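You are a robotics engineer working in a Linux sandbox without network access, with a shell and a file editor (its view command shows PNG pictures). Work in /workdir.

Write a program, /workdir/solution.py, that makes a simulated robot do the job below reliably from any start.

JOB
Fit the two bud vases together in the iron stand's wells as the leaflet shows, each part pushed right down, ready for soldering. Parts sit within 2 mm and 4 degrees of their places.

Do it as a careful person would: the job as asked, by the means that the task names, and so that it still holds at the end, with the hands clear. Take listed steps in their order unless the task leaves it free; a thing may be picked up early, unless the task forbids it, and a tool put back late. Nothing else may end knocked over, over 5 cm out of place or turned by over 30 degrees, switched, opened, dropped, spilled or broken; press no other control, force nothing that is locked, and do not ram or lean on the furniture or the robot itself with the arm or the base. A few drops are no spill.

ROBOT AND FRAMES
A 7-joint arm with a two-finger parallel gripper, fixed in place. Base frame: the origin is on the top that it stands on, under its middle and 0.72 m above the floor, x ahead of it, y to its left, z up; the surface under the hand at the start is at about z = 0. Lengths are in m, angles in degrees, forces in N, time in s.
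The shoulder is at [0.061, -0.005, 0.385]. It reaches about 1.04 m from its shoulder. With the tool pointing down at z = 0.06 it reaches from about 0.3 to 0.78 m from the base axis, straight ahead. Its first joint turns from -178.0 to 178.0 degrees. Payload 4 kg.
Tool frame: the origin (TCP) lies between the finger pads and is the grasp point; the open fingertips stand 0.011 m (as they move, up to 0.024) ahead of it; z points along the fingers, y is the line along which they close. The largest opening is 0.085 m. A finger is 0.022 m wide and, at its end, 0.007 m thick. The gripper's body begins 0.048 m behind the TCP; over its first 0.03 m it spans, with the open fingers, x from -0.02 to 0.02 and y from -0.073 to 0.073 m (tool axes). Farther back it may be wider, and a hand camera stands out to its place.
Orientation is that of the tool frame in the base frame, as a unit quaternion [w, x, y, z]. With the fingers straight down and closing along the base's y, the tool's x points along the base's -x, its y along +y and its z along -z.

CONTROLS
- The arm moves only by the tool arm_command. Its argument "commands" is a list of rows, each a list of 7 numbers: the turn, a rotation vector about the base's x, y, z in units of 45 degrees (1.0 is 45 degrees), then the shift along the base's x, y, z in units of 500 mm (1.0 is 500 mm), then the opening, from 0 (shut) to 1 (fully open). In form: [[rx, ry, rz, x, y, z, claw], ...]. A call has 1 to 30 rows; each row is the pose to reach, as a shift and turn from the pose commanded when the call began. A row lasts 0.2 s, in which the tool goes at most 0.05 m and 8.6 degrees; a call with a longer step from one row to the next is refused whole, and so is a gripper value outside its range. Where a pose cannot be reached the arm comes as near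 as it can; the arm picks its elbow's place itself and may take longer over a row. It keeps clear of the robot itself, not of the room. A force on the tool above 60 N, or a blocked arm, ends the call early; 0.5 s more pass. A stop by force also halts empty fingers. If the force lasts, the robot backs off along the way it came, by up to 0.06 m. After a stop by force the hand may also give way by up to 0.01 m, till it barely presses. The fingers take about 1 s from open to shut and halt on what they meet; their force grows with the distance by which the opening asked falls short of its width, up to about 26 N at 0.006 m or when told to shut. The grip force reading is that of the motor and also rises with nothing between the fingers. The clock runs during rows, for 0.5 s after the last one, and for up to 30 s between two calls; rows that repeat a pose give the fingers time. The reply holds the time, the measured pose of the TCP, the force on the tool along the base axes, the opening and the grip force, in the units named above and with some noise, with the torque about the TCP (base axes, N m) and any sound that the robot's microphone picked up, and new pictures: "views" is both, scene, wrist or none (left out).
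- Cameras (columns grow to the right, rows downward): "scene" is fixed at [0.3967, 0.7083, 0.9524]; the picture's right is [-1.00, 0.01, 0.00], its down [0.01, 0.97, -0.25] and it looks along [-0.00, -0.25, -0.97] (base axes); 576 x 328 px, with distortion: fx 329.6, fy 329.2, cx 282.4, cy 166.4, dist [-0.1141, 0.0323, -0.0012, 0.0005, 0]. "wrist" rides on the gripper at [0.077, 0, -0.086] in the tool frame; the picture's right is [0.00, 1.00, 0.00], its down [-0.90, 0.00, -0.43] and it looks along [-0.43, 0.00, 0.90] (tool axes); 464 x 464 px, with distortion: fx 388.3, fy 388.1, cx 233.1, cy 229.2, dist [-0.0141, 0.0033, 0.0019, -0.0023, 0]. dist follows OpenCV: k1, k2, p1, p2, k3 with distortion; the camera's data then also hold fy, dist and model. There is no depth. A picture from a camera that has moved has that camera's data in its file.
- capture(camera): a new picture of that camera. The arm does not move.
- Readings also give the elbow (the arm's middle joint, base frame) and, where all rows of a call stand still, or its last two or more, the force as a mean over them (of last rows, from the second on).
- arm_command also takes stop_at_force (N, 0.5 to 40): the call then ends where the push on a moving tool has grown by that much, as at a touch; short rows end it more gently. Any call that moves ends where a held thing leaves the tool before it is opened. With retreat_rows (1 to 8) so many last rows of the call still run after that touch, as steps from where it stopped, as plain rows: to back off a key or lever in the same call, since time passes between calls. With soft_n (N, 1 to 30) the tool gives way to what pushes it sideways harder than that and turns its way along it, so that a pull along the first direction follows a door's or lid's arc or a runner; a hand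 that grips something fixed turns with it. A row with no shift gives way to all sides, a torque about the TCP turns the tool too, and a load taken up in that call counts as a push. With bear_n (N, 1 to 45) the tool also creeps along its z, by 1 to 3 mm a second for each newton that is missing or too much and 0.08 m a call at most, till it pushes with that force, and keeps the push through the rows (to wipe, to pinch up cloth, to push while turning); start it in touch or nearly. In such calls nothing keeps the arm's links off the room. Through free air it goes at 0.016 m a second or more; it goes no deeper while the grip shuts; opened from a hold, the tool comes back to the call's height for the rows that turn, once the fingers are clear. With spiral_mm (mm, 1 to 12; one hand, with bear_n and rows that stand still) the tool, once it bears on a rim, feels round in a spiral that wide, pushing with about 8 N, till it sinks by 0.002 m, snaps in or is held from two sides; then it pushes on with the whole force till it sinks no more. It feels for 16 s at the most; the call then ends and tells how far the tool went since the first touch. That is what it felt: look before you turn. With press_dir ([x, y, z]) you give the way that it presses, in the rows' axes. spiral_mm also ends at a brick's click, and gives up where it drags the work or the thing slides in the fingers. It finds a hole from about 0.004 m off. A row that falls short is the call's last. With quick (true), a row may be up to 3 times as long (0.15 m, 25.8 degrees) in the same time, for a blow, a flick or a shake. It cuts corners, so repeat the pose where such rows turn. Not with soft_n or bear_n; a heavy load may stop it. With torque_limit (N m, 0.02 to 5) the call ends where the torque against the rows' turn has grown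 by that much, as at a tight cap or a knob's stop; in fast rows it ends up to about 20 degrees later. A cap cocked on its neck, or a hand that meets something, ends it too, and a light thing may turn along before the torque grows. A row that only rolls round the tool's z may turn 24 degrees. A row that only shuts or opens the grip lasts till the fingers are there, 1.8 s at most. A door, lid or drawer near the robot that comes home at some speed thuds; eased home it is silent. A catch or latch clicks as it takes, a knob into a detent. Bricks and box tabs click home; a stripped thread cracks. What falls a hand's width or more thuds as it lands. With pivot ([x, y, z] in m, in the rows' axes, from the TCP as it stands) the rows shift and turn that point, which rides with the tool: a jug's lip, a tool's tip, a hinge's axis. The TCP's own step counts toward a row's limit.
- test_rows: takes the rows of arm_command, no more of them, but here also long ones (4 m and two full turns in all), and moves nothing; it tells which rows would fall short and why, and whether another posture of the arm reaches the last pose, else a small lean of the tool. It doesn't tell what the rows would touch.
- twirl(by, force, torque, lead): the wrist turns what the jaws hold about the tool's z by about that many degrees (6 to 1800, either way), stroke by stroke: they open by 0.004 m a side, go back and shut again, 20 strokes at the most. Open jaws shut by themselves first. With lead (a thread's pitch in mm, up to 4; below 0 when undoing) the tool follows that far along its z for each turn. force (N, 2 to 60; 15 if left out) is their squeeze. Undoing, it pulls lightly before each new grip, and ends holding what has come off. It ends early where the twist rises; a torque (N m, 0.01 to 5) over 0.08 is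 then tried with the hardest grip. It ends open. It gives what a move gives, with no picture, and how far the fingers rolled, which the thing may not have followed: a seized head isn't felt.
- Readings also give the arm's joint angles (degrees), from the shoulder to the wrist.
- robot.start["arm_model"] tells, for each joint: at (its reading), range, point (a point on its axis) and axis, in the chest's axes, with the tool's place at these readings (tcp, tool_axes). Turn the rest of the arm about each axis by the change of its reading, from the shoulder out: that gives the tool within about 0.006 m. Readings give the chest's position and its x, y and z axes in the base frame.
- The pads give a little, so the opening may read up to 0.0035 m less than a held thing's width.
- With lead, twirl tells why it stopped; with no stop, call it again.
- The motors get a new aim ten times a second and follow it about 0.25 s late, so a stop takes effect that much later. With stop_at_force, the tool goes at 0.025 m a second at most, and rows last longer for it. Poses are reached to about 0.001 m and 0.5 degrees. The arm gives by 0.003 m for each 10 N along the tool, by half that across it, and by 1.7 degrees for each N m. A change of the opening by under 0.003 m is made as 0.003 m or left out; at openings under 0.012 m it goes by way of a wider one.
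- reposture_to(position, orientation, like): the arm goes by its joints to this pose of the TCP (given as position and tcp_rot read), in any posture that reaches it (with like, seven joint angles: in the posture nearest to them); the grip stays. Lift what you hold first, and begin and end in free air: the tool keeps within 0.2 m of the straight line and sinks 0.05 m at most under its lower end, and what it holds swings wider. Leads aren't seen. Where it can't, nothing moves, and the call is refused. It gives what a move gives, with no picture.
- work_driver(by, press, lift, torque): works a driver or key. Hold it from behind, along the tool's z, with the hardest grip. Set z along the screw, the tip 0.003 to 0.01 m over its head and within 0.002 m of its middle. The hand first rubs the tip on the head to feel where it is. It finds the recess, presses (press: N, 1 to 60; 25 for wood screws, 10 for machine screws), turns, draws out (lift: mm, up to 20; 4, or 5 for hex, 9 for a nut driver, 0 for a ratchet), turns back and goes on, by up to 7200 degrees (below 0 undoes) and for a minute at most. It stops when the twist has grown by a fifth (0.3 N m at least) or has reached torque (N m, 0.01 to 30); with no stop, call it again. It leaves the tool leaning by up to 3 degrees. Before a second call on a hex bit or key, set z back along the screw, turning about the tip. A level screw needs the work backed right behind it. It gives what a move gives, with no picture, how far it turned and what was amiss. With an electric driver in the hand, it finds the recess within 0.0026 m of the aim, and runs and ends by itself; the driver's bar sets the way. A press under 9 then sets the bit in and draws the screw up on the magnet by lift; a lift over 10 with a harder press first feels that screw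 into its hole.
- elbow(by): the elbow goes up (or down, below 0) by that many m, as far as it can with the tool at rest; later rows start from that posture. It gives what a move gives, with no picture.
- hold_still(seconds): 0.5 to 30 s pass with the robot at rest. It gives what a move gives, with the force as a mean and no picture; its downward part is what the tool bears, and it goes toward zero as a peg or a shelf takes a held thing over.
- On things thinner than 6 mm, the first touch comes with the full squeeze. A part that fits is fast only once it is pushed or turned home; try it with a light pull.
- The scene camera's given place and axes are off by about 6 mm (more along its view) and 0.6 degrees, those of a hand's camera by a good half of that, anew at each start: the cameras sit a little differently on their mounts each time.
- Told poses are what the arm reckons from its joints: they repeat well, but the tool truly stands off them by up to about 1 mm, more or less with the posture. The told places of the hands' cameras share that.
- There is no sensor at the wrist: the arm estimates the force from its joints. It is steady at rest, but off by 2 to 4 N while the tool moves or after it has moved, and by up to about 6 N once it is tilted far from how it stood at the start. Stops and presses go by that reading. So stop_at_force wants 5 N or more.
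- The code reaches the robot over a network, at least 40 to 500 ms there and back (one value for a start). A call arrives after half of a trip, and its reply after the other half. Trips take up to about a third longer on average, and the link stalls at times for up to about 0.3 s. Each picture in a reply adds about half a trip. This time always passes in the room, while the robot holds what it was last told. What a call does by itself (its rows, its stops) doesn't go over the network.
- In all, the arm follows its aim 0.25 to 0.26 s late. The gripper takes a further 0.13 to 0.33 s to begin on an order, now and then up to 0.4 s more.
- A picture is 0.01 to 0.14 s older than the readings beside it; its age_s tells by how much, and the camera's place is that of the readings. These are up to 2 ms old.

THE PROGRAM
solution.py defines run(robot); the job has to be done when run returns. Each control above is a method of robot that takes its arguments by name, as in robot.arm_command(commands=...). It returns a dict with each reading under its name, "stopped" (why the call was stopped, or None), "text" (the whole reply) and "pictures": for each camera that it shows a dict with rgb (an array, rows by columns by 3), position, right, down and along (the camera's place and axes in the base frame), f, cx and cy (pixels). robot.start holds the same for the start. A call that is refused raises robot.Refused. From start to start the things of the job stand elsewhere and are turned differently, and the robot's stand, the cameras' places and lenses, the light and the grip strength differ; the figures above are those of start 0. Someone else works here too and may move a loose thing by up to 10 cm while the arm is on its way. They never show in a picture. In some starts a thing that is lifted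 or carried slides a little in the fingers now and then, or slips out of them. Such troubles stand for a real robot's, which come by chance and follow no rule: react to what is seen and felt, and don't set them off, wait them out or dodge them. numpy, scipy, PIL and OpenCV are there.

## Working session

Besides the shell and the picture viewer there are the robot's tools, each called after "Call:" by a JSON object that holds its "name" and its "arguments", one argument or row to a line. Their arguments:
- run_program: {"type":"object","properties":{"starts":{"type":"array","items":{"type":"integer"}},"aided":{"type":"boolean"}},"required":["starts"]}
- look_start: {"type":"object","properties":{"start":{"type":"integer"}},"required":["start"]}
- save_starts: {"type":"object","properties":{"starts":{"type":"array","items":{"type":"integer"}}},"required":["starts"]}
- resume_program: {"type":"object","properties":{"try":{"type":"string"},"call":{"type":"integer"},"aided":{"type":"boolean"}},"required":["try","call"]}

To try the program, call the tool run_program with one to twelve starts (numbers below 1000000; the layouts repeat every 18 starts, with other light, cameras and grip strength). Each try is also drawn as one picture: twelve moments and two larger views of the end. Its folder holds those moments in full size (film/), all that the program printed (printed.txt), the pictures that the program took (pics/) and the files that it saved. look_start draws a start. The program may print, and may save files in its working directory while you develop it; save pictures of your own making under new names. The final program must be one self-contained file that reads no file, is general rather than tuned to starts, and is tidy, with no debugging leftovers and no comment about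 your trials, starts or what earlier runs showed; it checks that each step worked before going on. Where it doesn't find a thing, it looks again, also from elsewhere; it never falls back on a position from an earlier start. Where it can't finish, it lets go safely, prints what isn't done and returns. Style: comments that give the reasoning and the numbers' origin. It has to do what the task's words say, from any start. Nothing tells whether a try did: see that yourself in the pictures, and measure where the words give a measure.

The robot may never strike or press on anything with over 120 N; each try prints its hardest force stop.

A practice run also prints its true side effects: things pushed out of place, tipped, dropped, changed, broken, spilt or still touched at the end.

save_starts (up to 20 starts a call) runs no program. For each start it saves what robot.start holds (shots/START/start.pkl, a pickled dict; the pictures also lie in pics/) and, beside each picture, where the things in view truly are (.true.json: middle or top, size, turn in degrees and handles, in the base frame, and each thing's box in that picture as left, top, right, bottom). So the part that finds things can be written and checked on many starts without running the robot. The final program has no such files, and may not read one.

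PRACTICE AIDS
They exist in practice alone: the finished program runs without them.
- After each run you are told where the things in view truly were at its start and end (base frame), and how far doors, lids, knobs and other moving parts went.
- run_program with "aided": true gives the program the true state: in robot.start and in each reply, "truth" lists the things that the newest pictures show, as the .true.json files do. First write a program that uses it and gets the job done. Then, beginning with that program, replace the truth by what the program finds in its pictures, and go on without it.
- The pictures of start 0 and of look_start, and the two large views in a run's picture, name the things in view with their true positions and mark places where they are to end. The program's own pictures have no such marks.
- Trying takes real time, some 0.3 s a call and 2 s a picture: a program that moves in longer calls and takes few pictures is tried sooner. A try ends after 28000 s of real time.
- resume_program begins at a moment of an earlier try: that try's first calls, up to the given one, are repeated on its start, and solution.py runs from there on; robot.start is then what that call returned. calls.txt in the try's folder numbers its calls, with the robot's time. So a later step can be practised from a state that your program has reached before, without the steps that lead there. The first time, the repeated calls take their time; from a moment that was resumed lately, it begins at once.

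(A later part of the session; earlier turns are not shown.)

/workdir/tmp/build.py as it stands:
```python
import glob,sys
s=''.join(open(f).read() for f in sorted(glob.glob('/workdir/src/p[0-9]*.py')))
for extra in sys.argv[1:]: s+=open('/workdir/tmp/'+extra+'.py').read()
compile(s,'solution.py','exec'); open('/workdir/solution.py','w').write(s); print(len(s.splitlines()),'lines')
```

Call:
{"name": "run_program", "arguments": {
  "starts": [200,201,202,203,204,205,206,207,208],
  "aided": false
}}

```text
start 200: the program ran to its end; ended at 841 s after 497 calls; force stops 0; side effects: none; picture: runs/022_start200/film.png
truly, at the start (base frame, m): vase foot middle [0.41, 0.194, 0.036], turned -22.0 degrees; vase foot middle [0.612, 0.279, 0.036], turned -150.0 degrees; brass bead middle [0.488, -0.09, 0.017], turned 118.0 degrees; brass bead middle [0.515, 0.31, 0.017], turned 90.0 degrees; engraved belly middle [0.402, -0.117, 0.055], turned -135.0 degrees; engraved belly middle [0.44, 0.36, 0.055], turned 90.0 degrees; vase shoulder middle [0.418, 0.03, 0.036], turned 125.0 degrees; vase shoulder middle [0.44, 0.275, 0.036], turned 90.0 degrees; brass bead middle [0.578, 0.159, 0.017], turned -2.0 degrees; brass bead middle [0.529, 0.247, 0.017], turned 117.0 degrees; vase neck middle [0.515, 0.018, 0.035], turned 180.0 degrees; vase neck middle [0.555, 0.352, 0.035], turned -152.0 degrees; flared mouth middle [0.585, -0.09, 0.026], turned 90.0 degrees; flared mouth middle [0.616, 0.383, 0.026], turned -117.0 degrees; iron soldering stand middle [0.51, 0.135, 0.023], turned 90.0 degrees; vase parts board middle [0.51, 0.135, 0.01], turned 90.0 degrees
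truly, at the end (base frame, m): vase foot middle [0.51, 0.09, 0.052], turned -11.0 degrees; vase foot middle [0.511, 0.18, 0.052], turned 80.0 degrees; brass bead middle [0.511, 0.18, 0.178], turned 27.0 degrees; brass bead middle [0.51, 0.09, 0.178], turned 133.0 degrees; engraved belly middle [0.511, 0.18, 0.108], turned -135.0 degrees; engraved belly middle [0.51, 0.09, 0.108], turned 130.0 degrees; vase shoulder middle [0.51, 0.09, 0.168], turned 145.0 degrees; vase shoulder middle [0.511, 0.18, 0.168], turned -50.0 degrees; brass bead middle [0.511, 0.18, 0.061], turned -92.0 degrees; brass bead middle [0.511, 0.09, 0.061], turned 177.0 degrees; vase neck middle [0.51, 0.09, 0.205], turned -57.0 degrees; vase neck middle [0.51, 0.18, 0.205], turned 68.0 degrees; flared mouth middle [0.51, 0.09, 0.233], turned -180.0 degrees; flared mouth middle [0.511, 0.18, 0.233], turned 94.0 degrees; iron soldering stand middle [0.51, 0.135, 0.023], turned 90.0 degrees; vase parts board middle [0.51, 0.135, 0.01], turned 90.0 degrees
Setback: the arm stopped in row 7: the held thing left the tool; the commanded pose is now the measured one.
Both vases are fitted.

start 201: the program ran to its end; ended at 1011 s after 485 calls; force stops 0; side effects: none; picture: runs/022_start201/film.png
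truly, at the start (base frame, m): vase foot middle [0.459, 0.484, 0.036], turned 39.0 degrees; vase foot middle [0.274, 0.621, 0.036], turned 35.0 degrees; brass bead middle [0.48, 0.398, 0.017], turned 90.0 degrees; brass bead middle [0.359, 0.584, 0.017], turned -15.0 degrees; engraved belly middle [0.48, 0.264, 0.055], turned 16.0 degrees; engraved belly middle [0.311, 0.373, 0.055], turned -130.0 degrees; vase shoulder middle [0.385, 0.308, 0.036], turned 135.0 degrees; vase shoulder middle [0.171, 0.465, 0.036], turned 52.0 degrees; brass bead middle [0.459, 0.35, 0.017], turned -69.0 degrees; brass bead middle [0.379, 0.533, 0.017], turned 122.0 degrees; vase neck middle [0.231, 0.417, 0.035], turned -178.0 degrees; vase neck middle [0.225, 0.499, 0.035], turned 169.0 degrees; flared mouth middle [0.548, 0.35, 0.026], turned 135.0 degrees; flared mouth middle [0.105, 0.583, 0.026], turned -35.0 degrees; bud vase leaflet middle [0.138, 0.254, 0.133], turned 129.0 degrees; iron soldering stand middle [0.336, 0.456, 0.023], turned 135.0 degrees
truly, at the end (base frame, m): vase foot middle [0.368, 0.424, 0.052], turned 121.0 degrees; vase foot middle [0.304, 0.488, 0.052], turned -95.0 degrees; brass bead middle [0.368, 0.425, 0.178], turned -180.0 degrees; brass bead middle [0.304, 0.488, 0.061], turned -105.0 degrees; engraved belly middle [0.304, 0.488, 0.108], turned -163.0 degrees; engraved belly middle [0.368, 0.424, 0.108], turned -90.0 degrees; vase shoulder middle [0.368, 0.424, 0.168], turned 146.0 degrees; vase shoulder middle [0.304, 0.488, 0.168], turned -78.0 degrees; brass bead middle [0.304, 0.488, 0.178], turned -158.0 degrees; brass bead middle [0.368, 0.424, 0.061], turned -164.0 degrees; vase neck middle [0.304, 0.488, 0.205], turned -37.0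 degrees; vase neck middle [0.368, 0.424, 0.205], turned 179.0 degrees; flared mouth middle [0.368, 0.424, 0.233], turned -125.0 degrees; flared mouth middle [0.304, 0.488, 0.233], turned 175.0 degrees; iron soldering stand middle [0.336, 0.456, 0.023], turned 135.0 degrees; vase parts board middle [0.336, 0.456, 0.01], turned 135.0 degrees
Setback: a belly is not where it was.
Both vases are fitted.

start 202: the program ran to its end; ended at 806 s after 495 calls; force stops 0; side effects: none; picture: runs/022_start202/film.png
truly, at the start (base frame, m): vase foot middle [0.293, 0.35, 0.036], turned -40.0 degrees; vase foot middle [0.31, 0.624, 0.036], turned -142.0 degrees; brass bead middle [0.252, 0.446, 0.017], turned -136.0 degrees; brass bead middle [0.384, 0.51, 0.017], turned 29.0 degrees; engraved belly middle [0.521, 0.422, 0.055], turned -52.0 degrees; engraved belly middle [0.103, 0.546, 0.055], turned 54.0 degrees; vase shoulder middle [0.441, 0.471, 0.036], turned 67.0 degrees; vase shoulder middle [0.203, 0.493, 0.036], turned 135.0 degrees; brass bead middle [0.495, 0.327, 0.017], turned 140.0 degrees; brass bead middle [0.214, 0.588, 0.017], turned 129.0 degrees; vase neck middle [0.402, 0.284, 0.035], turned 27.0 degrees; vase neck middle [0.173, 0.626, 0.035], turned 135.0 degrees; flared mouth middle [0.562, 0.357, 0.026], turned 180.0 degrees; flared mouth middle [0.23, 0.668, 0.026], turned 135.0 degrees; hand brush middle [0.544, 0.085, 0.039], turned -129.0 degrees; water dish middle [0.705, 0.274, 0.028], turned 135.0 degrees
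truly, at the end (base frame, m): vase foot middle [0.368, 0.424, 0.052], turned -35.0 degrees; vase foot middle [0.304, 0.488, 0.052], turned 88.0 degrees; brass bead middle [0.368, 0.425, 0.061], turned -20.0 degrees; brass bead middle [0.304, 0.488, 0.061], turned -70.0 degrees; engraved belly middle [0.368, 0.424, 0.108], turned 38.0 degrees; engraved belly middle [0.304, 0.488, 0.108], turned -115.0 degrees; vase shoulder middle [0.368, 0.424, 0.168], turned 156.0 degrees; vase shoulder middle [0.304, 0.488, 0.168], turned -34.0 degrees; brass bead middle [0.304, 0.489, 0.178], turned 5.0 degrees; brass bead middle [0.368, 0.424, 0.178], turned 179.0 degrees; vase neck middle [0.368, 0.424, 0.205], turned 167.0 degrees; vase neck middle [0.304, 0.488, 0.205], turned 5.0 degrees; flared mouth middle [0.304, 0.488, 0.233], turned 100.0 degrees; flared mouth middle [0.368, 0.424, 0.233], turned 175.0 degrees; iron soldering stand middle [0.336, 0.456, 0.023], turned 135.0 degrees; vase parts board middle [0.336, 0.456, 0.01], turned 135.0 degrees
Setback: the arm stopped in row 4: the held thing left the tool; the commanded pose is now the measured one.
Both vases are fitted.

start 203: the program ran to its end; ended at 969 s after 496 calls; force stops 0; side effects: none; picture: runs/022_start203/film.png
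truly, at the start (base frame, m): vase foot middle [0.661, -0.072, 0.036], turned -94.0 degrees; vase foot middle [0.661, 0.241, 0.036], turned -55.0 degrees; brass bead middle [0.584, -0.027, 0.017], turned 46.0 degrees; brass bead middle [0.627, 0.113, 0.017], turned 171.0 degrees; engraved belly middle [0.658, -0.169, 0.055], turned 51.0 degrees; engraved belly middle [0.556, 0.298, 0.055], turned -79.0 degrees; vase shoulder middle [0.508, -0.041, 0.036], turned 2.0 degrees; vase shoulder middle [0.469, 0.243, 0.036], turned -150.0 degrees; brass bead middle [0.638, 0.163, 0.017], turned 139.0 degrees; brass bead middle [0.565, 0.2, 0.017], turned 90.0 degrees; vase neck middle [0.565, -0.15, 0.035], turned 90.0 degrees; vase neck middle [0.493, 0.145, 0.035], turned 149.0 degrees; flared mouth middle [0.67, 0.012, 0.026], turned -89.0 degrees; flared mouth middle [0.635, 0.31, 0.026], turned 90.0 degrees; iron soldering stand middle [0.56, 0.085, 0.023], turned 90.0 degrees; vase parts board middle [0.56, 0.085, 0.01], turned 90.0 degrees
truly, at the end (base frame, m): vase foot middle [0.561, 0.13, 0.052], turned 176.0 degrees; vase foot middle [0.561, 0.04, 0.052], turned -6.0 degrees; brass bead middle [0.561, 0.041, 0.178], turned -164.0 degrees; brass bead middle [0.561, 0.041, 0.061], turned -119.0 degrees; engraved belly middle [0.561, 0.13, 0.108], turned -39.0 degrees; engraved belly middle [0.561, 0.04, 0.108], turned -39.0 degrees; vase shoulder middle [0.56, 0.041, 0.168], turned 92.0 degrees; vase shoulder middle [0.56, 0.13, 0.168], turned 50.0 degrees; brass bead middle [0.561, 0.13, 0.178], turned -12.0 degrees; brass bead middle [0.561, 0.13, 0.061], turned -60.0 degrees; vase neck middle [0.561, 0.13, 0.205], turned 20.0 degrees; vase neck middle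 [0.56, 0.04, 0.205], turned -151.0 degrees; flared mouth middle [0.56, 0.04, 0.233], turned 0.0 degrees; flared mouth middle [0.56, 0.13, 0.233], turned -60.0 degrees; iron soldering stand middle [0.56, 0.085, 0.023], turned 90.0 degrees; vase parts board middle [0.56, 0.085, 0.01], turned 90.0 degrees
Setback: a neck has to be put down elsewhere first.
Both vases are fitted.

start 204: the program ran to its end; ended at 868 s after 499 calls; force stops 0; side effects: none; picture: runs/022_start204/film.png
truly, at the start (base frame, m): vase foot middle [0.537, 0.34, 0.036], turned -42.0 degrees; vase foot middle [0.272, 0.626, 0.036], turned 149.0 degrees; brass bead middle [0.517, 0.258, 0.017], turned -134.0 degrees; brass bead middle [0.293, 0.366, 0.017], turned -8.0 degrees; engraved belly middle [0.474, 0.165, 0.055], turned -41.0 degrees; engraved belly middle [0.163, 0.53, 0.055], turned 135.0 degrees; vase shoulder middle [0.421, 0.272, 0.036], turned 135.0 degrees; vase shoulder middle [0.223, 0.47, 0.036], turned 135.0 degrees; brass bead middle [0.35, 0.572, 0.017], turned 23.0 degrees; brass bead middle [0.31, 0.53, 0.017], turned 101.0 degrees; vase neck middle [0.334, 0.317, 0.035], turned -1.0 degrees; vase neck middle [0.187, 0.592, 0.035], turned -70.0 degrees; flared mouth middle [0.575, 0.275, 0.026], turned -30.0 degrees; flared mouth middle [0.424, 0.492, 0.026], turned -94.0 degrees; hand brush middle [0.58, 0.049, 0.039], turned -129.0 degrees; water dish middle [0.74, 0.238, 0.028], turned 135.0 degrees
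truly, at the end (base frame, m): vase foot middle [0.403, 0.389, 0.052], turned 52.0 degrees; vase foot middle [0.34, 0.453, 0.052], turned 18.0 degrees; brass bead middle [0.34, 0.453, 0.178], turned 177.0 degrees; brass bead middle [0.34, 0.453, 0.061], turned -148.0 degrees; engraved belly middle [0.34, 0.453, 0.108], turned -51.0 degrees; engraved belly middle [0.403, 0.389, 0.108], turned 175.0 degrees; vase shoulder middle [0.34, 0.453, 0.168], turned 96.0 degrees; vase shoulder middle [0.403, 0.389, 0.168], turned 172.0 degrees; brass bead middle [0.403, 0.389, 0.178], turned 114.0 degrees; brass bead middle [0.403, 0.389, 0.061], turned 141.0 degrees; vase neck middle [0.404, 0.389, 0.205], turned -40.0 degrees; vase neck middle [0.339, 0.453, 0.205], turned 103.0 degrees; flared mouth middle [0.34, 0.453, 0.233], turned -70.0 degrees; flared mouth middle [0.403, 0.389, 0.233], turned -13.0 degrees; iron soldering stand middle [0.371, 0.421, 0.023], turned 135.0 degrees; vase parts board middle [0.371, 0.421, 0.01], turned 135.0 degrees
Setback: the arm stopped in row 12: the held thing left the tool; the commanded pose is now the measured one.
Both vases are fitted.

start 205: the program ran to its end; ended at 776 s after 472 calls; force stops 0; side effects: none; picture: runs/022_start205/film.png
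truly, at the start (base frame, m): vase foot middle [0.465, 0.455, 0.036], turned -108.0 degrees; vase foot middle [0.252, 0.588, 0.036], turned -20.0 degrees; brass bead middle [0.39, 0.296, 0.017], turned -163.0 degrees; brass bead middle [0.17, 0.581, 0.017], turned 49.0 degrees; engraved belly middle [0.457, 0.226, 0.055], turned -39.0 degrees; engraved belly middle [0.144, 0.502, 0.055], turned -19.0 degrees; vase shoulder middle [0.572, 0.363, 0.036], turned 176.0 degrees; vase shoulder middle [0.223, 0.434, 0.036], turned 6.0 degrees; brass bead middle [0.397, 0.361, 0.017], turned -25.0 degrees; brass bead middle [0.334, 0.316, 0.017], turned -32.0 degrees; vase neck middle [0.521, 0.282, 0.035], turned 123.0 degrees; vase neck middle [0.374, 0.559, 0.035], turned 154.0 degrees; flared mouth middle [0.299, 0.364, 0.026], turned -122.0 degrees; flared mouth middle [0.23, 0.668, 0.026], turned 135.0 degrees; iron soldering stand middle [0.336, 0.456, 0.023], turned 135.0 degrees; vase parts board middle [0.336, 0.456, 0.01], turned 135.0 degrees
truly, at the end (base frame, m): vase foot middle [0.368, 0.425, 0.052], turned -17.0 degrees; vase foot middle [0.305, 0.488, 0.052], turned -120.0 degrees; brass bead middle [0.367, 0.425, 0.178], turned -23.0 degrees; brass bead middle [0.305, 0.488, 0.178], turned -51.0 degrees; engraved belly middle [0.305, 0.488, 0.108], turned -79.0 degrees; engraved belly middle [0.367, 0.424, 0.108], turned -9.0 degrees; vase shoulder middle [0.304, 0.488, 0.168], turned 86.0 degrees; vase shoulder middle [0.367, 0.424, 0.168], turned -24.0 degrees; brass bead middle [0.368, 0.425, 0.061], turned 15.0 degrees; brass bead middle [0.305, 0.487, 0.061], turned -161.0 degrees; vase neck middle [0.304, 0.488, 0.205], turned 83.0 degrees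; vase neck middle [0.367, 0.425, 0.205], turned -117.0 degrees; flared mouth middle [0.367, 0.424, 0.233], turned -162.0 degrees; flared mouth middle [0.304, 0.488, 0.233], turned -15.0 degrees; iron soldering stand middle [0.336, 0.456, 0.023], turned 135.0 degrees; vase parts board middle [0.336, 0.456, 0.01], turned 135.0 degrees
Both vases are fitted.

start 206: the program ran to its end; ended at 886 s after 500 calls; force stops 0; side effects: none; picture: runs/022_start206/film.png
truly, at the start (base frame, m): vase foot middle [0.477, 0.395, 0.036], turned -173.0 degrees; vase foot middle [0.25, 0.551, 0.036], turned -50.0 degrees; brass bead middle [0.374, 0.333, 0.017], turned -119.0 degrees; brass bead middle [0.38, 0.484, 0.017], turned 171.0 degrees; engraved belly middle [0.41, 0.212, 0.055], turned 135.0 degrees; engraved belly middle [0.32, 0.51, 0.055], turned -43.0 degrees; vase shoulder middle [0.35, 0.272, 0.036], turned 135.0 degrees; vase shoulder middle [0.083, 0.533, 0.036], turned -28.0 degrees; brass bead middle [0.475, 0.277, 0.017], turned 20.0 degrees; brass bead middle [0.231, 0.368, 0.017], turned 155.0 degrees; vase neck middle [0.303, 0.334, 0.035], turned 59.0 degrees; vase neck middle [0.191, 0.526, 0.035], turned -130.0 degrees; flared mouth middle [0.513, 0.315, 0.026], turned 135.0 degrees; flared mouth middle [0.153, 0.477, 0.026], turned 162.0 degrees; iron soldering stand middle [0.301, 0.421, 0.023], turned 135.0 degrees; vase parts board middle [0.301, 0.421, 0.01], turned 135.0 degrees
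truly, at the end (base frame, m): vase foot middle [0.269, 0.453, 0.052], turned 97.0 degrees; vase foot middle [0.332, 0.389, 0.052], turned -20.0 degrees; brass bead middle [0.332, 0.389, 0.061], turned -89.0 degrees; brass bead middle [0.332, 0.39, 0.178], turned -110.0 degrees; engraved belly middle [0.269, 0.453, 0.108], turned 95.0 degrees; engraved belly middle [0.332, 0.389, 0.108], turned 37.0 degrees; vase shoulder middle [0.332, 0.389, 0.168], turned -84.0 degrees; vase shoulder middle [0.269, 0.453, 0.168], turned -168.0 degrees; brass bead middle [0.269, 0.453, 0.178], turned -70.0 degrees; brass bead middle [0.269, 0.453, 0.061], turned 5.0 degrees; vase neck middle [0.268, 0.453, 0.205], turned -21.0 degrees; vase neck middle [0.332, 0.389, 0.205], turned -80.0 degrees; flared mouth middle [0.268, 0.452, 0.233], turned 45.0 degrees; flared mouth middle [0.332, 0.39, 0.233], turned -158.0 degrees; iron soldering stand middle [0.301, 0.421, 0.023], turned 135.0 degrees; vase parts board middle [0.301, 0.421, 0.01], turned 135.0 degrees
Setback: a neck has to be put down elsewhere first.
Both vases are fitted.

start 207: the program ran to its end; ended at 793 s after 488 calls; force stops 0; side effects: none; picture: runs/022_start207/film.png
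truly, at the start (base frame, m): vase foot middle [0.606, 0.061, 0.036], turned -33.0 degrees; vase foot middle [0.585, 0.27, 0.036], turned 90.0 degrees; brass bead middle [0.422, 0.083, 0.017], turned -56.0 degrees; brass bead middle [0.424, 0.345, 0.017], turned -91.0 degrees; engraved belly middle [0.401, -0.083, 0.055], turned 43.0 degrees; engraved belly middle [0.49, 0.371, 0.055], turned -169.0 degrees; vase shoulder middle [0.502, 0.003, 0.036], turned 60.0 degrees; vase shoulder middle [0.418, 0.27, 0.036], turned -134.0 degrees; brass bead middle [0.42, 0.192, 0.017], turned -98.0 degrees; brass bead middle [0.518, 0.282, 0.017], turned -13.0 degrees; vase neck middle [0.575, -0.039, 0.035], turned -143.0 degrees; vase neck middle [0.607, 0.203, 0.035], turned 92.0 degrees; flared mouth middle [0.553, -0.121, 0.026], turned 117.0 degrees; flared mouth middle [0.585, 0.36, 0.026], turned 90.0 degrees; hand brush middle [0.395, -0.275, 0.039], turned -174.0 degrees; iron soldering stand middle [0.51, 0.135, 0.023], turned 90.0 degrees
truly, at the end (base frame, m): vase foot middle [0.51, 0.09, 0.052], turned 47.0 degrees; vase foot middle [0.51, 0.18, 0.052], turned -39.0 degrees; brass bead middle [0.51, 0.09, 0.061], turned -26.0 degrees; brass bead middle [0.51, 0.18, 0.178], turned 118.0 degrees; engraved belly middle [0.51, 0.18, 0.108], turned 43.0 degrees; engraved belly middle [0.51, 0.09, 0.108], turned -129.0 degrees; vase shoulder middle [0.51, 0.09, 0.168], turned 110.0 degrees; vase shoulder middle [0.51, 0.18, 0.168], turned 66.0 degrees; brass bead middle [0.511, 0.18, 0.061], turned 122.0 degrees; brass bead middle [0.51, 0.09, 0.178], turned 26.0 degrees; vase neck middle [0.51, 0.18, 0.205], turned 127.0 degrees; vase neck middle [0.51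, 0.09, 0.205], turned 143.0 degrees; flared mouth middle [0.51, 0.18, 0.233], turned 98.0 degrees; flared mouth middle [0.51, 0.09, 0.233], turned 139.0 degrees; iron soldering stand middle [0.51, 0.135, 0.023], turned 90.0 degrees; vase parts board middle [0.51, 0.135, 0.01], turned 90.0 degrees
Setback: a mouth is not where it was.
Both vases are fitted.

start 208: the program ran to its end; ended at 803 s after 495 calls; force stops 0; side effects: none; picture: runs/022_start208/film.png
truly, at the start (base frame, m): vase foot middle [0.595, 0.073, 0.036], turned 74.0 degrees; vase foot middle [0.61, 0.32, 0.036], turned -10.0 degrees; brass bead middle [0.617, -0.121, 0.017], turned -162.0 degrees; brass bead middle [0.498, 0.302, 0.017], turned 155.0 degrees; engraved belly middle [0.44, -0.09, 0.055], turned 90.0 degrees; engraved belly middle [0.434, 0.391, 0.055], turned 176.0 degrees; vase shoulder middle [0.529, -0.068, 0.036], turned 21.0 degrees; vase shoulder middle [0.44, 0.275, 0.036], turned 90.0 degrees; brass bead middle [0.549, 0.004, 0.017], turned -39.0 degrees; brass bead middle [0.445, 0.196, 0.017], turned -5.0 degrees; vase neck middle [0.62, 0.005, 0.035], turned 156.0 degrees; vase neck middle [0.532, 0.362, 0.035], turned -134.0 degrees; flared mouth middle [0.6, 0.143, 0.026], turned -175.0 degrees; flared mouth middle [0.609, 0.394, 0.026], turned 163.0 degrees; bud vase leaflet middle [0.241, 0.118, 0.133], turned 96.0 degrees; iron soldering stand middle [0.51, 0.135, 0.023], turned 90.0 degrees
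truly, at the end (base frame, m): vase foot middle [0.51, 0.09, 0.052], turned 153.0 degrees; vase foot middle [0.51, 0.18, 0.052], turned -142.0 degrees; brass bead middle [0.51, 0.18, 0.178], turned 178.0 degrees; brass bead middle [0.51, 0.09, 0.178], turned -160.0 degrees; engraved belly middle [0.51, 0.09, 0.108], turned -131.0 degrees; engraved belly middle [0.51, 0.181, 0.108], turned 36.0 degrees; vase shoulder middle [0.51, 0.181, 0.168], turned -74.0 degrees; vase shoulder middle [0.51, 0.09, 0.168], turned 129.0 degrees; brass bead middle [0.51, 0.18, 0.061], turned -130.0 degrees; brass bead middle [0.51, 0.091, 0.061], turned 85.0 degrees; vase neck middle [0.51, 0.09, 0.205], turned -122.0 degrees; vase neck middle [0.51, 0.181, 0.205], turned 65.0 degrees; flared mouth middle [0.51, 0.09, 0.233], turned -86.0 degrees; flared mouth middle [0.51, 0.18, 0.233], turned 3.0 degrees; iron soldering stand middle [0.51, 0.135, 0.023], turned 90.0 degrees; vase parts board middle [0.51, 0.135, 0.01], turned 90.0 degrees
Setback: the arm stopped in row 1: the held thing left the tool; the commanded pose is now the measured one.
Both vases are fitted.
```

Call:
{"name": "run_program", "arguments": {
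  "starts": [209,210,211,212,213,214,215,216,217],
  "aided": false
}}

```text
start 209: the program ran to its end; ended at 893 s after 503 calls; force stops 0; side effects: none; picture: runs/023_start209/film.png
truly, at the start (base frame, m): vase foot middle [0.495, 0.402, 0.036], turned 173.0 degrees; vase foot middle [0.344, 0.566, 0.036], turned 106.0 degrees; brass bead middle [0.476, 0.302, 0.017], turned 168.0 degrees; brass bead middle [0.258, 0.637, 0.017], turned -56.0 degrees; engraved belly middle [0.445, 0.247, 0.055], turned 135.0 degrees; engraved belly middle [0.095, 0.554, 0.055], turned -100.0 degrees; vase shoulder middle [0.255, 0.418, 0.036], turned 50.0 degrees; vase shoulder middle [0.216, 0.567, 0.036], turned 136.0 degrees; brass bead middle [0.421, 0.378, 0.017], turned 135.0 degrees; brass bead middle [0.379, 0.337, 0.017], turned 73.0 degrees; vase neck middle [0.402, 0.284, 0.035], turned 50.0 degrees; vase neck middle [0.158, 0.587, 0.035], turned 76.0 degrees; flared mouth middle [0.432, 0.486, 0.026], turned -162.0 degrees; flared mouth middle [0.226, 0.706, 0.026], turned 105.0 degrees; bud vase leaflet middle [0.098, 0.278, 0.133], turned 133.0 degrees; engraving stand middle [-0.338, 0.483, 0.176], turned 135.0 degrees
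truly, at the end (base frame, m): vase foot middle [0.305, 0.488, 0.052], turned 81.0 degrees; vase foot middle [0.368, 0.424, 0.052], turned -166.0 degrees; brass bead middle [0.305, 0.488, 0.178], turned 127.0 degrees; brass bead middle [0.367, 0.424, 0.178], turned -16.0 degrees; engraved belly middle [0.368, 0.425, 0.108], turned -85.0 degrees; engraved belly middle [0.305, 0.488, 0.108], turned 90.0 degrees; vase shoulder middle [0.368, 0.424, 0.168], turned 43.0 degrees; vase shoulder middle [0.305, 0.488, 0.168], turned 36.0 degrees; brass bead middle [0.368, 0.425, 0.061], turned 155.0 degrees; brass bead middle [0.305, 0.488, 0.061], turned -28.0 degrees; vase neck middle [0.368, 0.424, 0.205], turned -170.0 degrees; vase neck middle [0.304, 0.488, 0.205], turned -55.0 degrees; flared mouth middle [0.368, 0.424, 0.233], turned -72.0 degrees; flared mouth middle [0.305, 0.488, 0.233], turned -45.0 degrees; iron soldering stand middle [0.337, 0.456, 0.023], turned 134.0 degrees; vase parts board middle [0.336, 0.456, 0.01], turned 135.0 degrees
Setback: a shoulder is not where it was.
Both vases are fitted.

start 210: the program ran to its end; ended at 854 s after 469 calls; force stops 0; side effects: none; picture: runs/023_start210/film.png
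truly, at the start (base frame, m): vase foot middle [0.255, 0.4, 0.036], turned -89.0 degrees; vase foot middle [0.348, 0.569, 0.036], turned 156.0 degrees; brass bead middle [0.298, 0.343, 0.017], turned -110.0 degrees; brass bead middle [0.248, 0.562, 0.017], turned 84.0 degrees; engraved belly middle [0.482, 0.237, 0.055], turned -137.0 degrees; engraved belly middle [0.1, 0.551, 0.055], turned -111.0 degrees; vase shoulder middle [0.532, 0.356, 0.036], turned 116.0 degrees; vase shoulder middle [0.187, 0.506, 0.036], turned 135.0 degrees; brass bead middle [0.398, 0.344, 0.017], turned 37.0 degrees; brass bead middle [0.465, 0.418, 0.017], turned 66.0 degrees; vase neck middle [0.389, 0.286, 0.035], turned -173.0 degrees; vase neck middle [0.173, 0.626, 0.035], turned 135.0 degrees; flared mouth middle [0.442, 0.484, 0.026], turned -71.0 degrees; flared mouth middle [0.23, 0.668, 0.026], turned 135.0 degrees; bud vase leaflet middle [0.207, 0.211, 0.133], turned 139.0 degrees; iron soldering stand middle [0.336, 0.456, 0.023], turned 135.0 degrees
truly, at the end (base frame, m): vase foot middle [0.304, 0.488, 0.052], turned 111.0 degrees; vase foot middle [0.368, 0.425, 0.052], turned -114.0 degrees; brass bead middle [0.304, 0.488, 0.178], turned 20.0 degrees; brass bead middle [0.304, 0.488, 0.061], turned -16.0 degrees; engraved belly middle [0.304, 0.488, 0.108], turned -178.0 degrees; engraved belly middle [0.368, 0.425, 0.108], turned -101.0 degrees; vase shoulder middle [0.304, 0.487, 0.168], turned 27.0 degrees; vase shoulder middle [0.368, 0.425, 0.168], turned 175.0 degrees; brass bead middle [0.367, 0.425, 0.061], turned 79.0 degrees; brass bead middle [0.367, 0.425, 0.178], turned 155.0 degrees; vase neck middle [0.367, 0.425, 0.205], turned -23.0 degrees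; vase neck middle [0.304, 0.488, 0.205], turned 14.0 degrees; flared mouth middle [0.367, 0.425, 0.233], turned 9.0 degrees; flared mouth middle [0.304, 0.488, 0.233], turned 15.0 degrees; iron soldering stand middle [0.336, 0.456, 0.023], turned 135.0 degrees; vase parts board middle [0.336, 0.456, 0.01], turned 135.0 degrees
Both vases are fitted.

start 211: the program ran to its end; ended at 946 s after 469 calls; force stops 0; side effects: none; picture: runs/023_start211/film.png
truly, at the start (base frame, m): vase foot middle [0.429, 0.199, 0.036], turned 140.0 degrees; vase foot middle [0.526, 0.264, 0.036], turned -156.0 degrees; brass bead middle [0.575, 0.015, 0.017], turned -154.0 degrees; brass bead middle [0.438, 0.038, 0.017], turned 91.0 degrees; engraved belly middle [0.596, -0.06, 0.055], turned 28.0 degrees; engraved belly middle [0.451, 0.386, 0.055], turned -134.0 degrees; vase shoulder middle [0.424, -0.046, 0.036], turned 20.0 degrees; vase shoulder middle [0.44, 0.275, 0.036], turned 90.0 degrees; brass bead middle [0.584, 0.112, 0.017], turned -13.0 degrees; brass bead middle [0.59, 0.177, 0.017], turned 0.0 degrees; vase neck middle [0.509, -0.043, 0.035], turned 7.0 degrees; vase neck middle [0.53, 0.321, 0.035], turned 100.0 degrees; flared mouth middle [0.429, 0.099, 0.026], turned 162.0 degrees; flared mouth middle [0.585, 0.36, 0.026], turned 90.0 degrees; hand brush middle [0.395, -0.275, 0.039], turned -174.0 degrees; water dish middle [0.642, -0.255, 0.028], turned 90.0 degrees
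truly, at the end (base frame, m): vase foot middle [0.51, 0.091, 0.052], turned 170.0 degrees; vase foot middle [0.51, 0.18, 0.052], turned 74.0 degrees; brass bead middle [0.51, 0.18, 0.178], turned 117.0 degrees; brass bead middle [0.51, 0.091, 0.178], turned -79.0 degrees; engraved belly middle [0.51, 0.09, 0.108], turned 118.0 degrees; engraved belly middle [0.51, 0.18, 0.108], turned 86.0 degrees; vase shoulder middle [0.51, 0.18, 0.168], turned -10.0 degrees; vase shoulder middle [0.51, 0.091, 0.168], turned 130.0 degrees; brass bead middle [0.511, 0.091, 0.061], turned 77.0 degrees; brass bead middle [0.51, 0.18, 0.061], turned -90.0 degrees; vase neck middle [0.51, 0.091, 0.205], turned 98.0 degrees; vase neck middle [0.509, 0.18, 0.205], turned -30.0 degrees; flared mouth middle [0.51, 0.091, 0.233], turned 122.0 degrees; flared mouth middle [0.51, 0.18, 0.233], turned -40.0 degrees; iron soldering stand middle [0.51, 0.135, 0.023], turned 90.0 degrees; vase parts board middle [0.51, 0.135, 0.01], turned 90.0 degrees
Both vases are fitted.

start 212: the program ran to its end; ended at 856 s after 469 calls; force stops 0; side effects: none; picture: runs/023_start212/film.png
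truly, at the start (base frame, m): vase foot middle [0.47, 0.39, 0.036], turned -115.0 degrees; vase foot middle [0.293, 0.605, 0.036], turned 135.0 degrees; brass bead middle [0.273, 0.392, 0.017], turned 83.0 degrees; brass bead middle [0.216, 0.583, 0.017], turned 135.0 degrees; engraved belly middle [0.459, 0.227, 0.055], turned 18.0 degrees; engraved belly middle [0.092, 0.576, 0.055], turned -136.0 degrees; vase shoulder middle [0.368, 0.291, 0.036], turned -138.0 degrees; vase shoulder middle [0.141, 0.513, 0.036], turned 96.0 degrees; brass bead middle [0.441, 0.448, 0.017], turned 14.0 degrees; brass bead middle [0.364, 0.565, 0.017], turned -74.0 degrees; vase neck middle [0.52, 0.424, 0.035], turned 146.0 degrees; vase neck middle [0.231, 0.45, 0.035], turned 158.0 degrees; flared mouth middle [0.532, 0.351, 0.026], turned -32.0 degrees; flared mouth middle [0.226, 0.684, 0.026], turned 144.0 degrees; bud vase leaflet middle [0.151, 0.224, 0.133], turned 136.0 degrees; iron soldering stand middle [0.336, 0.456, 0.023], turned 135.0 degrees
truly, at the end (base frame, m): vase foot middle [0.368, 0.425, 0.052], turned -24.0 degrees; vase foot middle [0.304, 0.489, 0.052], turned 35.0 degrees; brass bead middle [0.368, 0.425, 0.178], turned 54.0 degrees; brass bead middle [0.304, 0.489, 0.178], turned -3.0 degrees; engraved belly middle [0.368, 0.425, 0.108], turned 158.0 degrees; engraved belly middle [0.304, 0.489, 0.108], turned 64.0 degrees; vase shoulder middle [0.368, 0.424, 0.168], turned 22.0 degrees; vase shoulder middle [0.304, 0.489, 0.168], turned -74.0 degrees; brass bead middle [0.369, 0.425, 0.061], turned 104.0 degrees; brass bead middle [0.304, 0.489, 0.061], turned -174.0 degrees; vase neck middle [0.304, 0.489, 0.205], turned 57.0 degrees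; vase neck middle [0.368, 0.424, 0.205], turned 128.0 degrees; flared mouth middle [0.368, 0.425, 0.233], turned 68.0 degrees; flared mouth middle [0.304, 0.489, 0.233], turned 4.0 degrees; iron soldering stand middle [0.336, 0.456, 0.023], turned 135.0 degrees; vase parts board middle [0.336, 0.456, 0.01], turned 135.0 degrees
Both vases are fitted.

start 213: the program ran to its end; ended at 961 s after 488 calls; force stops 0; side effects: none; picture: runs/023_start213/film.png
truly, at the start (base frame, m): vase foot middle [0.484, 0.414, 0.036], turned 135.0 degrees; vase foot middle [0.287, 0.352, 0.036], turned 103.0 degrees; brass bead middle [0.455, 0.317, 0.017], turned 40.0 degrees; brass bead middle [0.313, 0.584, 0.017], turned 64.0 degrees; engraved belly middle [0.445, 0.247, 0.055], turned 135.0 degrees; engraved belly middle [0.257, 0.612, 0.055], turned -42.0 degrees; vase shoulder middle [0.374, 0.284, 0.036], turned -142.0 degrees; vase shoulder middle [0.228, 0.411, 0.036], turned -162.0 degrees; brass bead middle [0.357, 0.548, 0.017], turned 112.0 degrees; brass bead middle [0.458, 0.485, 0.017], turned -156.0 degrees; vase neck middle [0.404, 0.495, 0.035], turned 173.0 degrees; vase neck middle [0.173, 0.626, 0.035], turned 135.0 degrees; flared mouth middle [0.554, 0.317, 0.026], turned 161.0 degrees; flared mouth middle [0.167, 0.478, 0.026], turned 6.0 degrees; bud vase leaflet middle [0.118, 0.269, 0.133], turned 137.0 degrees; iron soldering stand middle [0.336, 0.456, 0.023], turned 135.0 degrees
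truly, at the end (base frame, m): vase foot middle [0.304, 0.489, 0.052], turned 45.0 degrees; vase foot middle [0.368, 0.425, 0.052], turned -127.0 degrees; brass bead middle [0.304, 0.488, 0.178], turned -39.0 degrees; brass bead middle [0.304, 0.489, 0.061], turned 25.0 degrees; engraved belly middle [0.304, 0.489, 0.108], turned 95.0 degrees; engraved belly middle [0.368, 0.425, 0.108], turned 8.0 degrees; vase shoulder middle [0.304, 0.489, 0.168], turned -163.0 degrees; vase shoulder middle [0.368, 0.425, 0.168], turned 158.0 degrees; brass bead middle [0.368, 0.425, 0.061], turned -157.0 degrees; brass bead middle [0.368, 0.425, 0.178], turned -59.0 degrees; vase neck middle [0.368, 0.425, 0.205], turned -97.0 degrees; vase neck middle [0.304, 0.488, 0.205], turned 6.0 degrees; flared mouth middle [0.304, 0.488, 0.233], turned 130.0 degrees; flared mouth middle [0.368, 0.425, 0.233], turned 67.0 degrees; iron soldering stand middle [0.336, 0.456, 0.023], turned 135.0 degrees; vase parts board middle [0.336, 0.456, 0.01], turned 135.0 degrees
Setback: a bead is not where it was.
Both vases are fitted.

start 214: the program ran to its end; ended at 852 s after 496 calls; force stops 0; side effects: none; picture: runs/023_start214/film.png
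truly, at the start (base frame, m): vase foot middle [0.373, 0.53, 0.036], turned 36.0 degrees; vase foot middle [0.335, 0.605, 0.036], turned -130.0 degrees; brass bead middle [0.463, 0.336, 0.017], turned 135.0 degrees; brass bead middle [0.215, 0.646, 0.017], turned 38.0 degrees; engraved belly middle [0.486, 0.242, 0.055], turned 113.0 degrees; engraved belly middle [0.095, 0.574, 0.055], turned -147.0 degrees; vase shoulder middle [0.396, 0.283, 0.036], turned 177.0 degrees; vase shoulder middle [0.308, 0.365, 0.036], turned 39.0 degrees; brass bead middle [0.441, 0.407, 0.017], turned 112.0 degrees; brass bead middle [0.434, 0.477, 0.017], turned 140.0 degrees; vase neck middle [0.502, 0.413, 0.035], turned 68.0 degrees; vase neck middle [0.173, 0.626, 0.035], turned 135.0 degrees; flared mouth middle [0.535, 0.315, 0.026], turned 159.0 degrees; flared mouth middle [0.187, 0.451, 0.026], turned -89.0 degrees; bud vase leaflet middle [0.151, 0.227, 0.133], turned 139.0 degrees; iron soldering stand middle [0.336, 0.456, 0.023], turned 135.0 degrees
truly, at the end (base frame, m): vase foot middle [0.368, 0.425, 0.052], turned 116.0 degrees; vase foot middle [0.304, 0.488, 0.052], turned 129.0 degrees; brass bead middle [0.368, 0.424, 0.178], turned -135.0 degrees; brass bead middle [0.304, 0.488, 0.178], turned -72.0 degrees; engraved belly middle [0.368, 0.425, 0.108], turned -107.0 degrees; engraved belly middle [0.304, 0.488, 0.108], turned 63.0 degrees; vase shoulder middle [0.304, 0.488, 0.168], turned 80.0 degrees; vase shoulder middle [0.368, 0.424, 0.168], turned 179.0 degrees; brass bead middle [0.368, 0.425, 0.061], turned -109.0 degrees; brass bead middle [0.305, 0.488, 0.061], turned 50.0 degrees; vase neck middle [0.368, 0.425, 0.205], turned -133.0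 degrees; vase neck middle [0.304, 0.488, 0.205], turned 5.0 degrees; flared mouth middle [0.304, 0.489, 0.233], turned 109.0 degrees; flared mouth middle [0.368, 0.425, 0.233], turned -9.0 degrees; iron soldering stand middle [0.336, 0.456, 0.023], turned 135.0 degrees; vase parts board middle [0.336, 0.456, 0.01], turned 135.0 degrees
Setback: a shoulder is not where it was.
Both vases are fitted.

start 215: the program ran to its end; ended at 809 s after 472 calls; force stops 0; side effects: none; picture: runs/023_start215/film.png
truly, at the start (base frame, m): vase foot middle [0.658, -0.032, 0.036], turned 130.0 degrees; vase foot middle [0.665, 0.203, 0.036], turned -129.0 degrees; brass bead middle [0.66, 0.054, 0.017], turned 26.0 degrees; brass bead middle [0.638, 0.1, 0.017], turned -91.0 degrees; engraved belly middle [0.496, -0.174, 0.055], turned 39.0 degrees; engraved belly middle [0.458, 0.17, 0.055], turned 115.0 degrees; vase shoulder middle [0.49, -0.055, 0.036], turned 90.0 degrees; vase shoulder middle [0.467, 0.029, 0.036], turned -48.0 degrees; brass bead middle [0.525, 0.209, 0.017], turned 106.0 degrees; brass bead middle [0.452, 0.338, 0.017], turned 132.0 degrees; vase neck middle [0.561, -0.032, 0.035], turned 165.0 degrees; vase neck middle [0.591, 0.294, 0.035], turned 108.0 degrees; flared mouth middle [0.633, -0.16, 0.026], turned 179.0 degrees; flared mouth middle [0.508, 0.289, 0.026], turned 95.0 degrees; iron soldering stand middle [0.56, 0.085, 0.023], turned 90.0 degrees; vase parts board middle [0.56, 0.085, 0.01], turned 90.0 degrees
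truly, at the end (base frame, m): vase foot middle [0.56, 0.04, 0.052], turned -141.0 degrees; vase foot middle [0.56, 0.13, 0.052], turned 141.0 degrees; brass bead middle [0.56, 0.041, 0.178], turned 105.0 degrees; brass bead middle [0.56, 0.04, 0.061], turned 48.0 degrees; engraved belly middle [0.56, 0.13, 0.108], turned -1.0 degrees; engraved belly middle [0.56, 0.04, 0.108], turned 125.0 degrees; vase shoulder middle [0.56, 0.13, 0.168], turned 51.0 degrees; vase shoulder middle [0.56, 0.04, 0.168], turned -8.0 degrees; brass bead middle [0.56, 0.13, 0.061], turned 15.0 degrees; brass bead middle [0.56, 0.131, 0.178], turned 13.0 degrees; vase neck middle [0.56, 0.04, 0.205], turned -65.0 degrees; vase neck middle [0.56, 0.131, 0.205], turned -32.0 degrees; flared mouth middle [0.56, 0.13, 0.233], turned 159.0 degrees; flared mouth middle [0.56, 0.041, 0.233], turned 146.0 degrees; iron soldering stand middle [0.56, 0.085, 0.023], turned 90.0 degrees; vase parts board middle [0.56, 0.085, 0.01], turned 90.0 degrees
Both vases are fitted.

start 216: the program ran to its end; ended at 946 s after 500 calls; force stops 0; side effects: none; picture: runs/023_start216/film.png
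truly, at the start (base frame, m): vase foot middle [0.487, 0.446, 0.036], turned -149.0 degrees; vase foot middle [0.321, 0.618, 0.036], turned -115.0 degrees; brass bead middle [0.414, 0.472, 0.017], turned -48.0 degrees; brass bead middle [0.216, 0.583, 0.017], turned 135.0 degrees; engraved belly middle [0.445, 0.247, 0.055], turned 135.0 degrees; engraved belly middle [0.127, 0.566, 0.055], turned 135.0 degrees; vase shoulder middle [0.328, 0.338, 0.036], turned 5.0 degrees; vase shoulder middle [0.195, 0.471, 0.036], turned 97.0 degrees; brass bead middle [0.421, 0.378, 0.017], turned 135.0 degrees; brass bead middle [0.233, 0.534, 0.017], turned 166.0 degrees; vase neck middle [0.39, 0.508, 0.035], turned 49.0 degrees; vase neck middle [0.169, 0.607, 0.035], turned 28.0 degrees; flared mouth middle [0.548, 0.35, 0.026], turned 135.0 degrees; flared mouth middle [0.235, 0.648, 0.026], turned 20.0 degrees; iron soldering stand middle [0.336, 0.456, 0.023], turned 135.0 degrees; bud vase leaflet middle [0.19, 0.217, 0.133], turned 142.0 degrees
truly, at the end (base frame, m): vase foot middle [0.368, 0.425, 0.052], turned -59.0 degrees; vase foot middle [0.304, 0.488, 0.052], turned 115.0 degrees; brass bead middle [0.368, 0.425, 0.061], turned 7.0 degrees; brass bead middle [0.304, 0.488, 0.178], turned -3.0 degrees; engraved belly middle [0.305, 0.489, 0.108], turned 95.0 degrees; engraved belly middle [0.368, 0.425, 0.108], turned 175.0 degrees; vase shoulder middle [0.368, 0.425, 0.168], turned 25.0 degrees; vase shoulder middle [0.304, 0.488, 0.168], turned -62.0 degrees; brass bead middle [0.305, 0.488, 0.061], turned -15.0 degrees; brass bead middle [0.367, 0.425, 0.178], turned -164.0 degrees; vase neck middle [0.368, 0.425, 0.205], turned 139.0 degrees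; vase neck middle [0.304, 0.488, 0.205], turned 104.0 degrees; flared mouth middle [0.305, 0.488, 0.233], turned 45.0 degrees; flared mouth middle [0.367, 0.425, 0.233], turned 71.0 degrees; iron soldering stand middle [0.336, 0.456, 0.023], turned 135.0 degrees; vase parts board middle [0.336, 0.456, 0.01], turned 135.0 degrees
Setback: the arm stopped in row 21: the held thing left the tool; the commanded pose is now the measured one.
Both vases are fitted.

start 217: the program ran to its end; ended at 789 s after 471 calls; force stops 0; side effects: none; picture: runs/023_start217/film.png
truly, at the start (base frame, m): vase foot middle [0.49, 0.432, 0.036], turned 162.0 degrees; vase foot middle [0.239, 0.591, 0.036], turned 145.0 degrees; brass bead middle [0.463, 0.336, 0.017], turned 135.0 degrees; brass bead middle [0.303, 0.375, 0.017], turned 109.0 degrees; engraved belly middle [0.436, 0.502, 0.055], turned 55.0 degrees; engraved belly middle [0.231, 0.414, 0.055], turned 137.0 degrees; vase shoulder middle [0.363, 0.31, 0.036], turned 141.0 degrees; vase shoulder middle [0.166, 0.477, 0.036], turned -78.0 degrees; brass bead middle [0.451, 0.287, 0.017], turned 59.0 degrees; brass bead middle [0.126, 0.539, 0.017], turned -157.0 degrees; vase neck middle [0.437, 0.225, 0.035], turned 178.0 degrees; vase neck middle [0.35, 0.575, 0.035], turned -156.0 degrees; flared mouth middle [0.53, 0.356, 0.026], turned 125.0 degrees; flared mouth middle [0.258, 0.681, 0.026], turned 156.0 degrees; hand brush middle [0.544, 0.085, 0.039], turned -129.0 degrees; water dish middle [0.705, 0.274, 0.028], turned 135.0 degrees
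truly, at the end (base frame, m): vase foot middle [0.304, 0.488, 0.052], turned 22.0 degrees; vase foot middle [0.367, 0.425, 0.052], turned -167.0 degrees; brass bead middle [0.304, 0.489, 0.061], turned 39.0 degrees; brass bead middle [0.367, 0.425, 0.061], turned -101.0 degrees; engraved belly middle [0.368, 0.425, 0.108], turned 145.0 degrees; engraved belly middle [0.304, 0.488, 0.108], turned -33.0 degrees; vase shoulder middle [0.368, 0.425, 0.168], turned -69.0 degrees; vase shoulder middle [0.304, 0.488, 0.168], turned 102.0 degrees; brass bead middle [0.367, 0.425, 0.178], turned 149.0 degrees; brass bead middle [0.304, 0.488, 0.178], turned 63.0 degrees; vase neck middle [0.304, 0.488, 0.205], turned 159.0 degrees; vase neck middle [0.368, 0.424, 0.205], turned -66.0 degrees; flared mouth middle [0.368, 0.424, 0.233], turned -146.0 degrees; flared mouth middle [0.304, 0.488, 0.233], turned 126.0 degrees; iron soldering stand middle [0.336, 0.456, 0.023], turned 135.0 degrees; vase parts board middle [0.336, 0.456, 0.01], turned 135.0 degrees
Both vases are fitted.
```

```bash
cd /workdir && cp -r src old/src_023 && python3 tmp/build.py wrap
```

```text
1615 lines
```

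Call:
{"name": "run_program", "arguments": {
  "starts": [209],
  "aided": true
}}

```text
start 209: the program ran to its end; ended at 812 s after 482 calls; force stops 0; side effects: none; picture: runs/024_start209/film.png
truly, at the start (base frame, m): vase foot middle [0.495, 0.402, 0.036], turned 173.0 degrees; vase foot middle [0.344, 0.566, 0.036], turned 106.0 degrees; brass bead middle [0.476, 0.302, 0.017], turned 168.0 degrees; brass bead middle [0.258, 0.637, 0.017], turned -56.0 degrees; engraved belly middle [0.445, 0.247, 0.055], turned 135.0 degrees; engraved belly middle [0.095, 0.554, 0.055], turned -100.0 degrees; vase shoulder middle [0.255, 0.418, 0.036], turned 50.0 degrees; vase shoulder middle [0.216, 0.567, 0.036], turned 136.0 degrees; brass bead middle [0.421, 0.378, 0.017], turned 135.0 degrees; brass bead middle [0.379, 0.337, 0.017], turned 73.0 degrees; vase neck middle [0.402, 0.284, 0.035], turned 50.0 degrees; vase neck middle [0.158, 0.587, 0.035], turned 76.0 degrees; flared mouth middle [0.432, 0.486, 0.026], turned -162.0 degrees; flared mouth middle [0.226, 0.706, 0.026], turned 105.0 degrees; bud vase leaflet middle [0.098, 0.278, 0.133], turned 133.0 degrees; engraving stand middle [-0.338, 0.483, 0.176], turned 135.0 degrees
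truly, at the end (base frame, m): vase foot middle [0.304, 0.488, 0.052], turned 83.0 degrees; vase foot middle [0.367, 0.424, 0.052], turned -164.0 degrees; brass bead middle [0.304, 0.488, 0.178], turned 127.0 degrees; brass bead middle [0.368, 0.424, 0.178], turned -35.0 degrees; engraved belly middle [0.367, 0.424, 0.108], turned -85.0 degrees; engraved belly middle [0.304, 0.488, 0.108], turned 90.0 degrees; vase shoulder middle [0.367, 0.424, 0.168], turned 80.0 degrees; vase shoulder middle [0.305, 0.488, 0.168], turned 6.0 degrees; brass bead middle [0.367, 0.424, 0.061], turned 165.0 degrees; brass bead middle [0.304, 0.488, 0.061], turned -36.0 degrees; vase neck middle [0.368, 0.424, 0.205], turned -170.0 degrees; vase neck middle [0.305, 0.488, 0.205], turned -55.0 degrees; flared mouth middle [0.367, 0.424, 0.233], turned -72.0 degrees; flared mouth middle [0.305, 0.488, 0.233], turned -45.0 degrees; iron soldering stand middle [0.336, 0.456, 0.023], turned 135.0 degrees; vase parts board middle [0.336, 0.456, 0.01], turned 135.0 degrees
Both vases are fitted.
```

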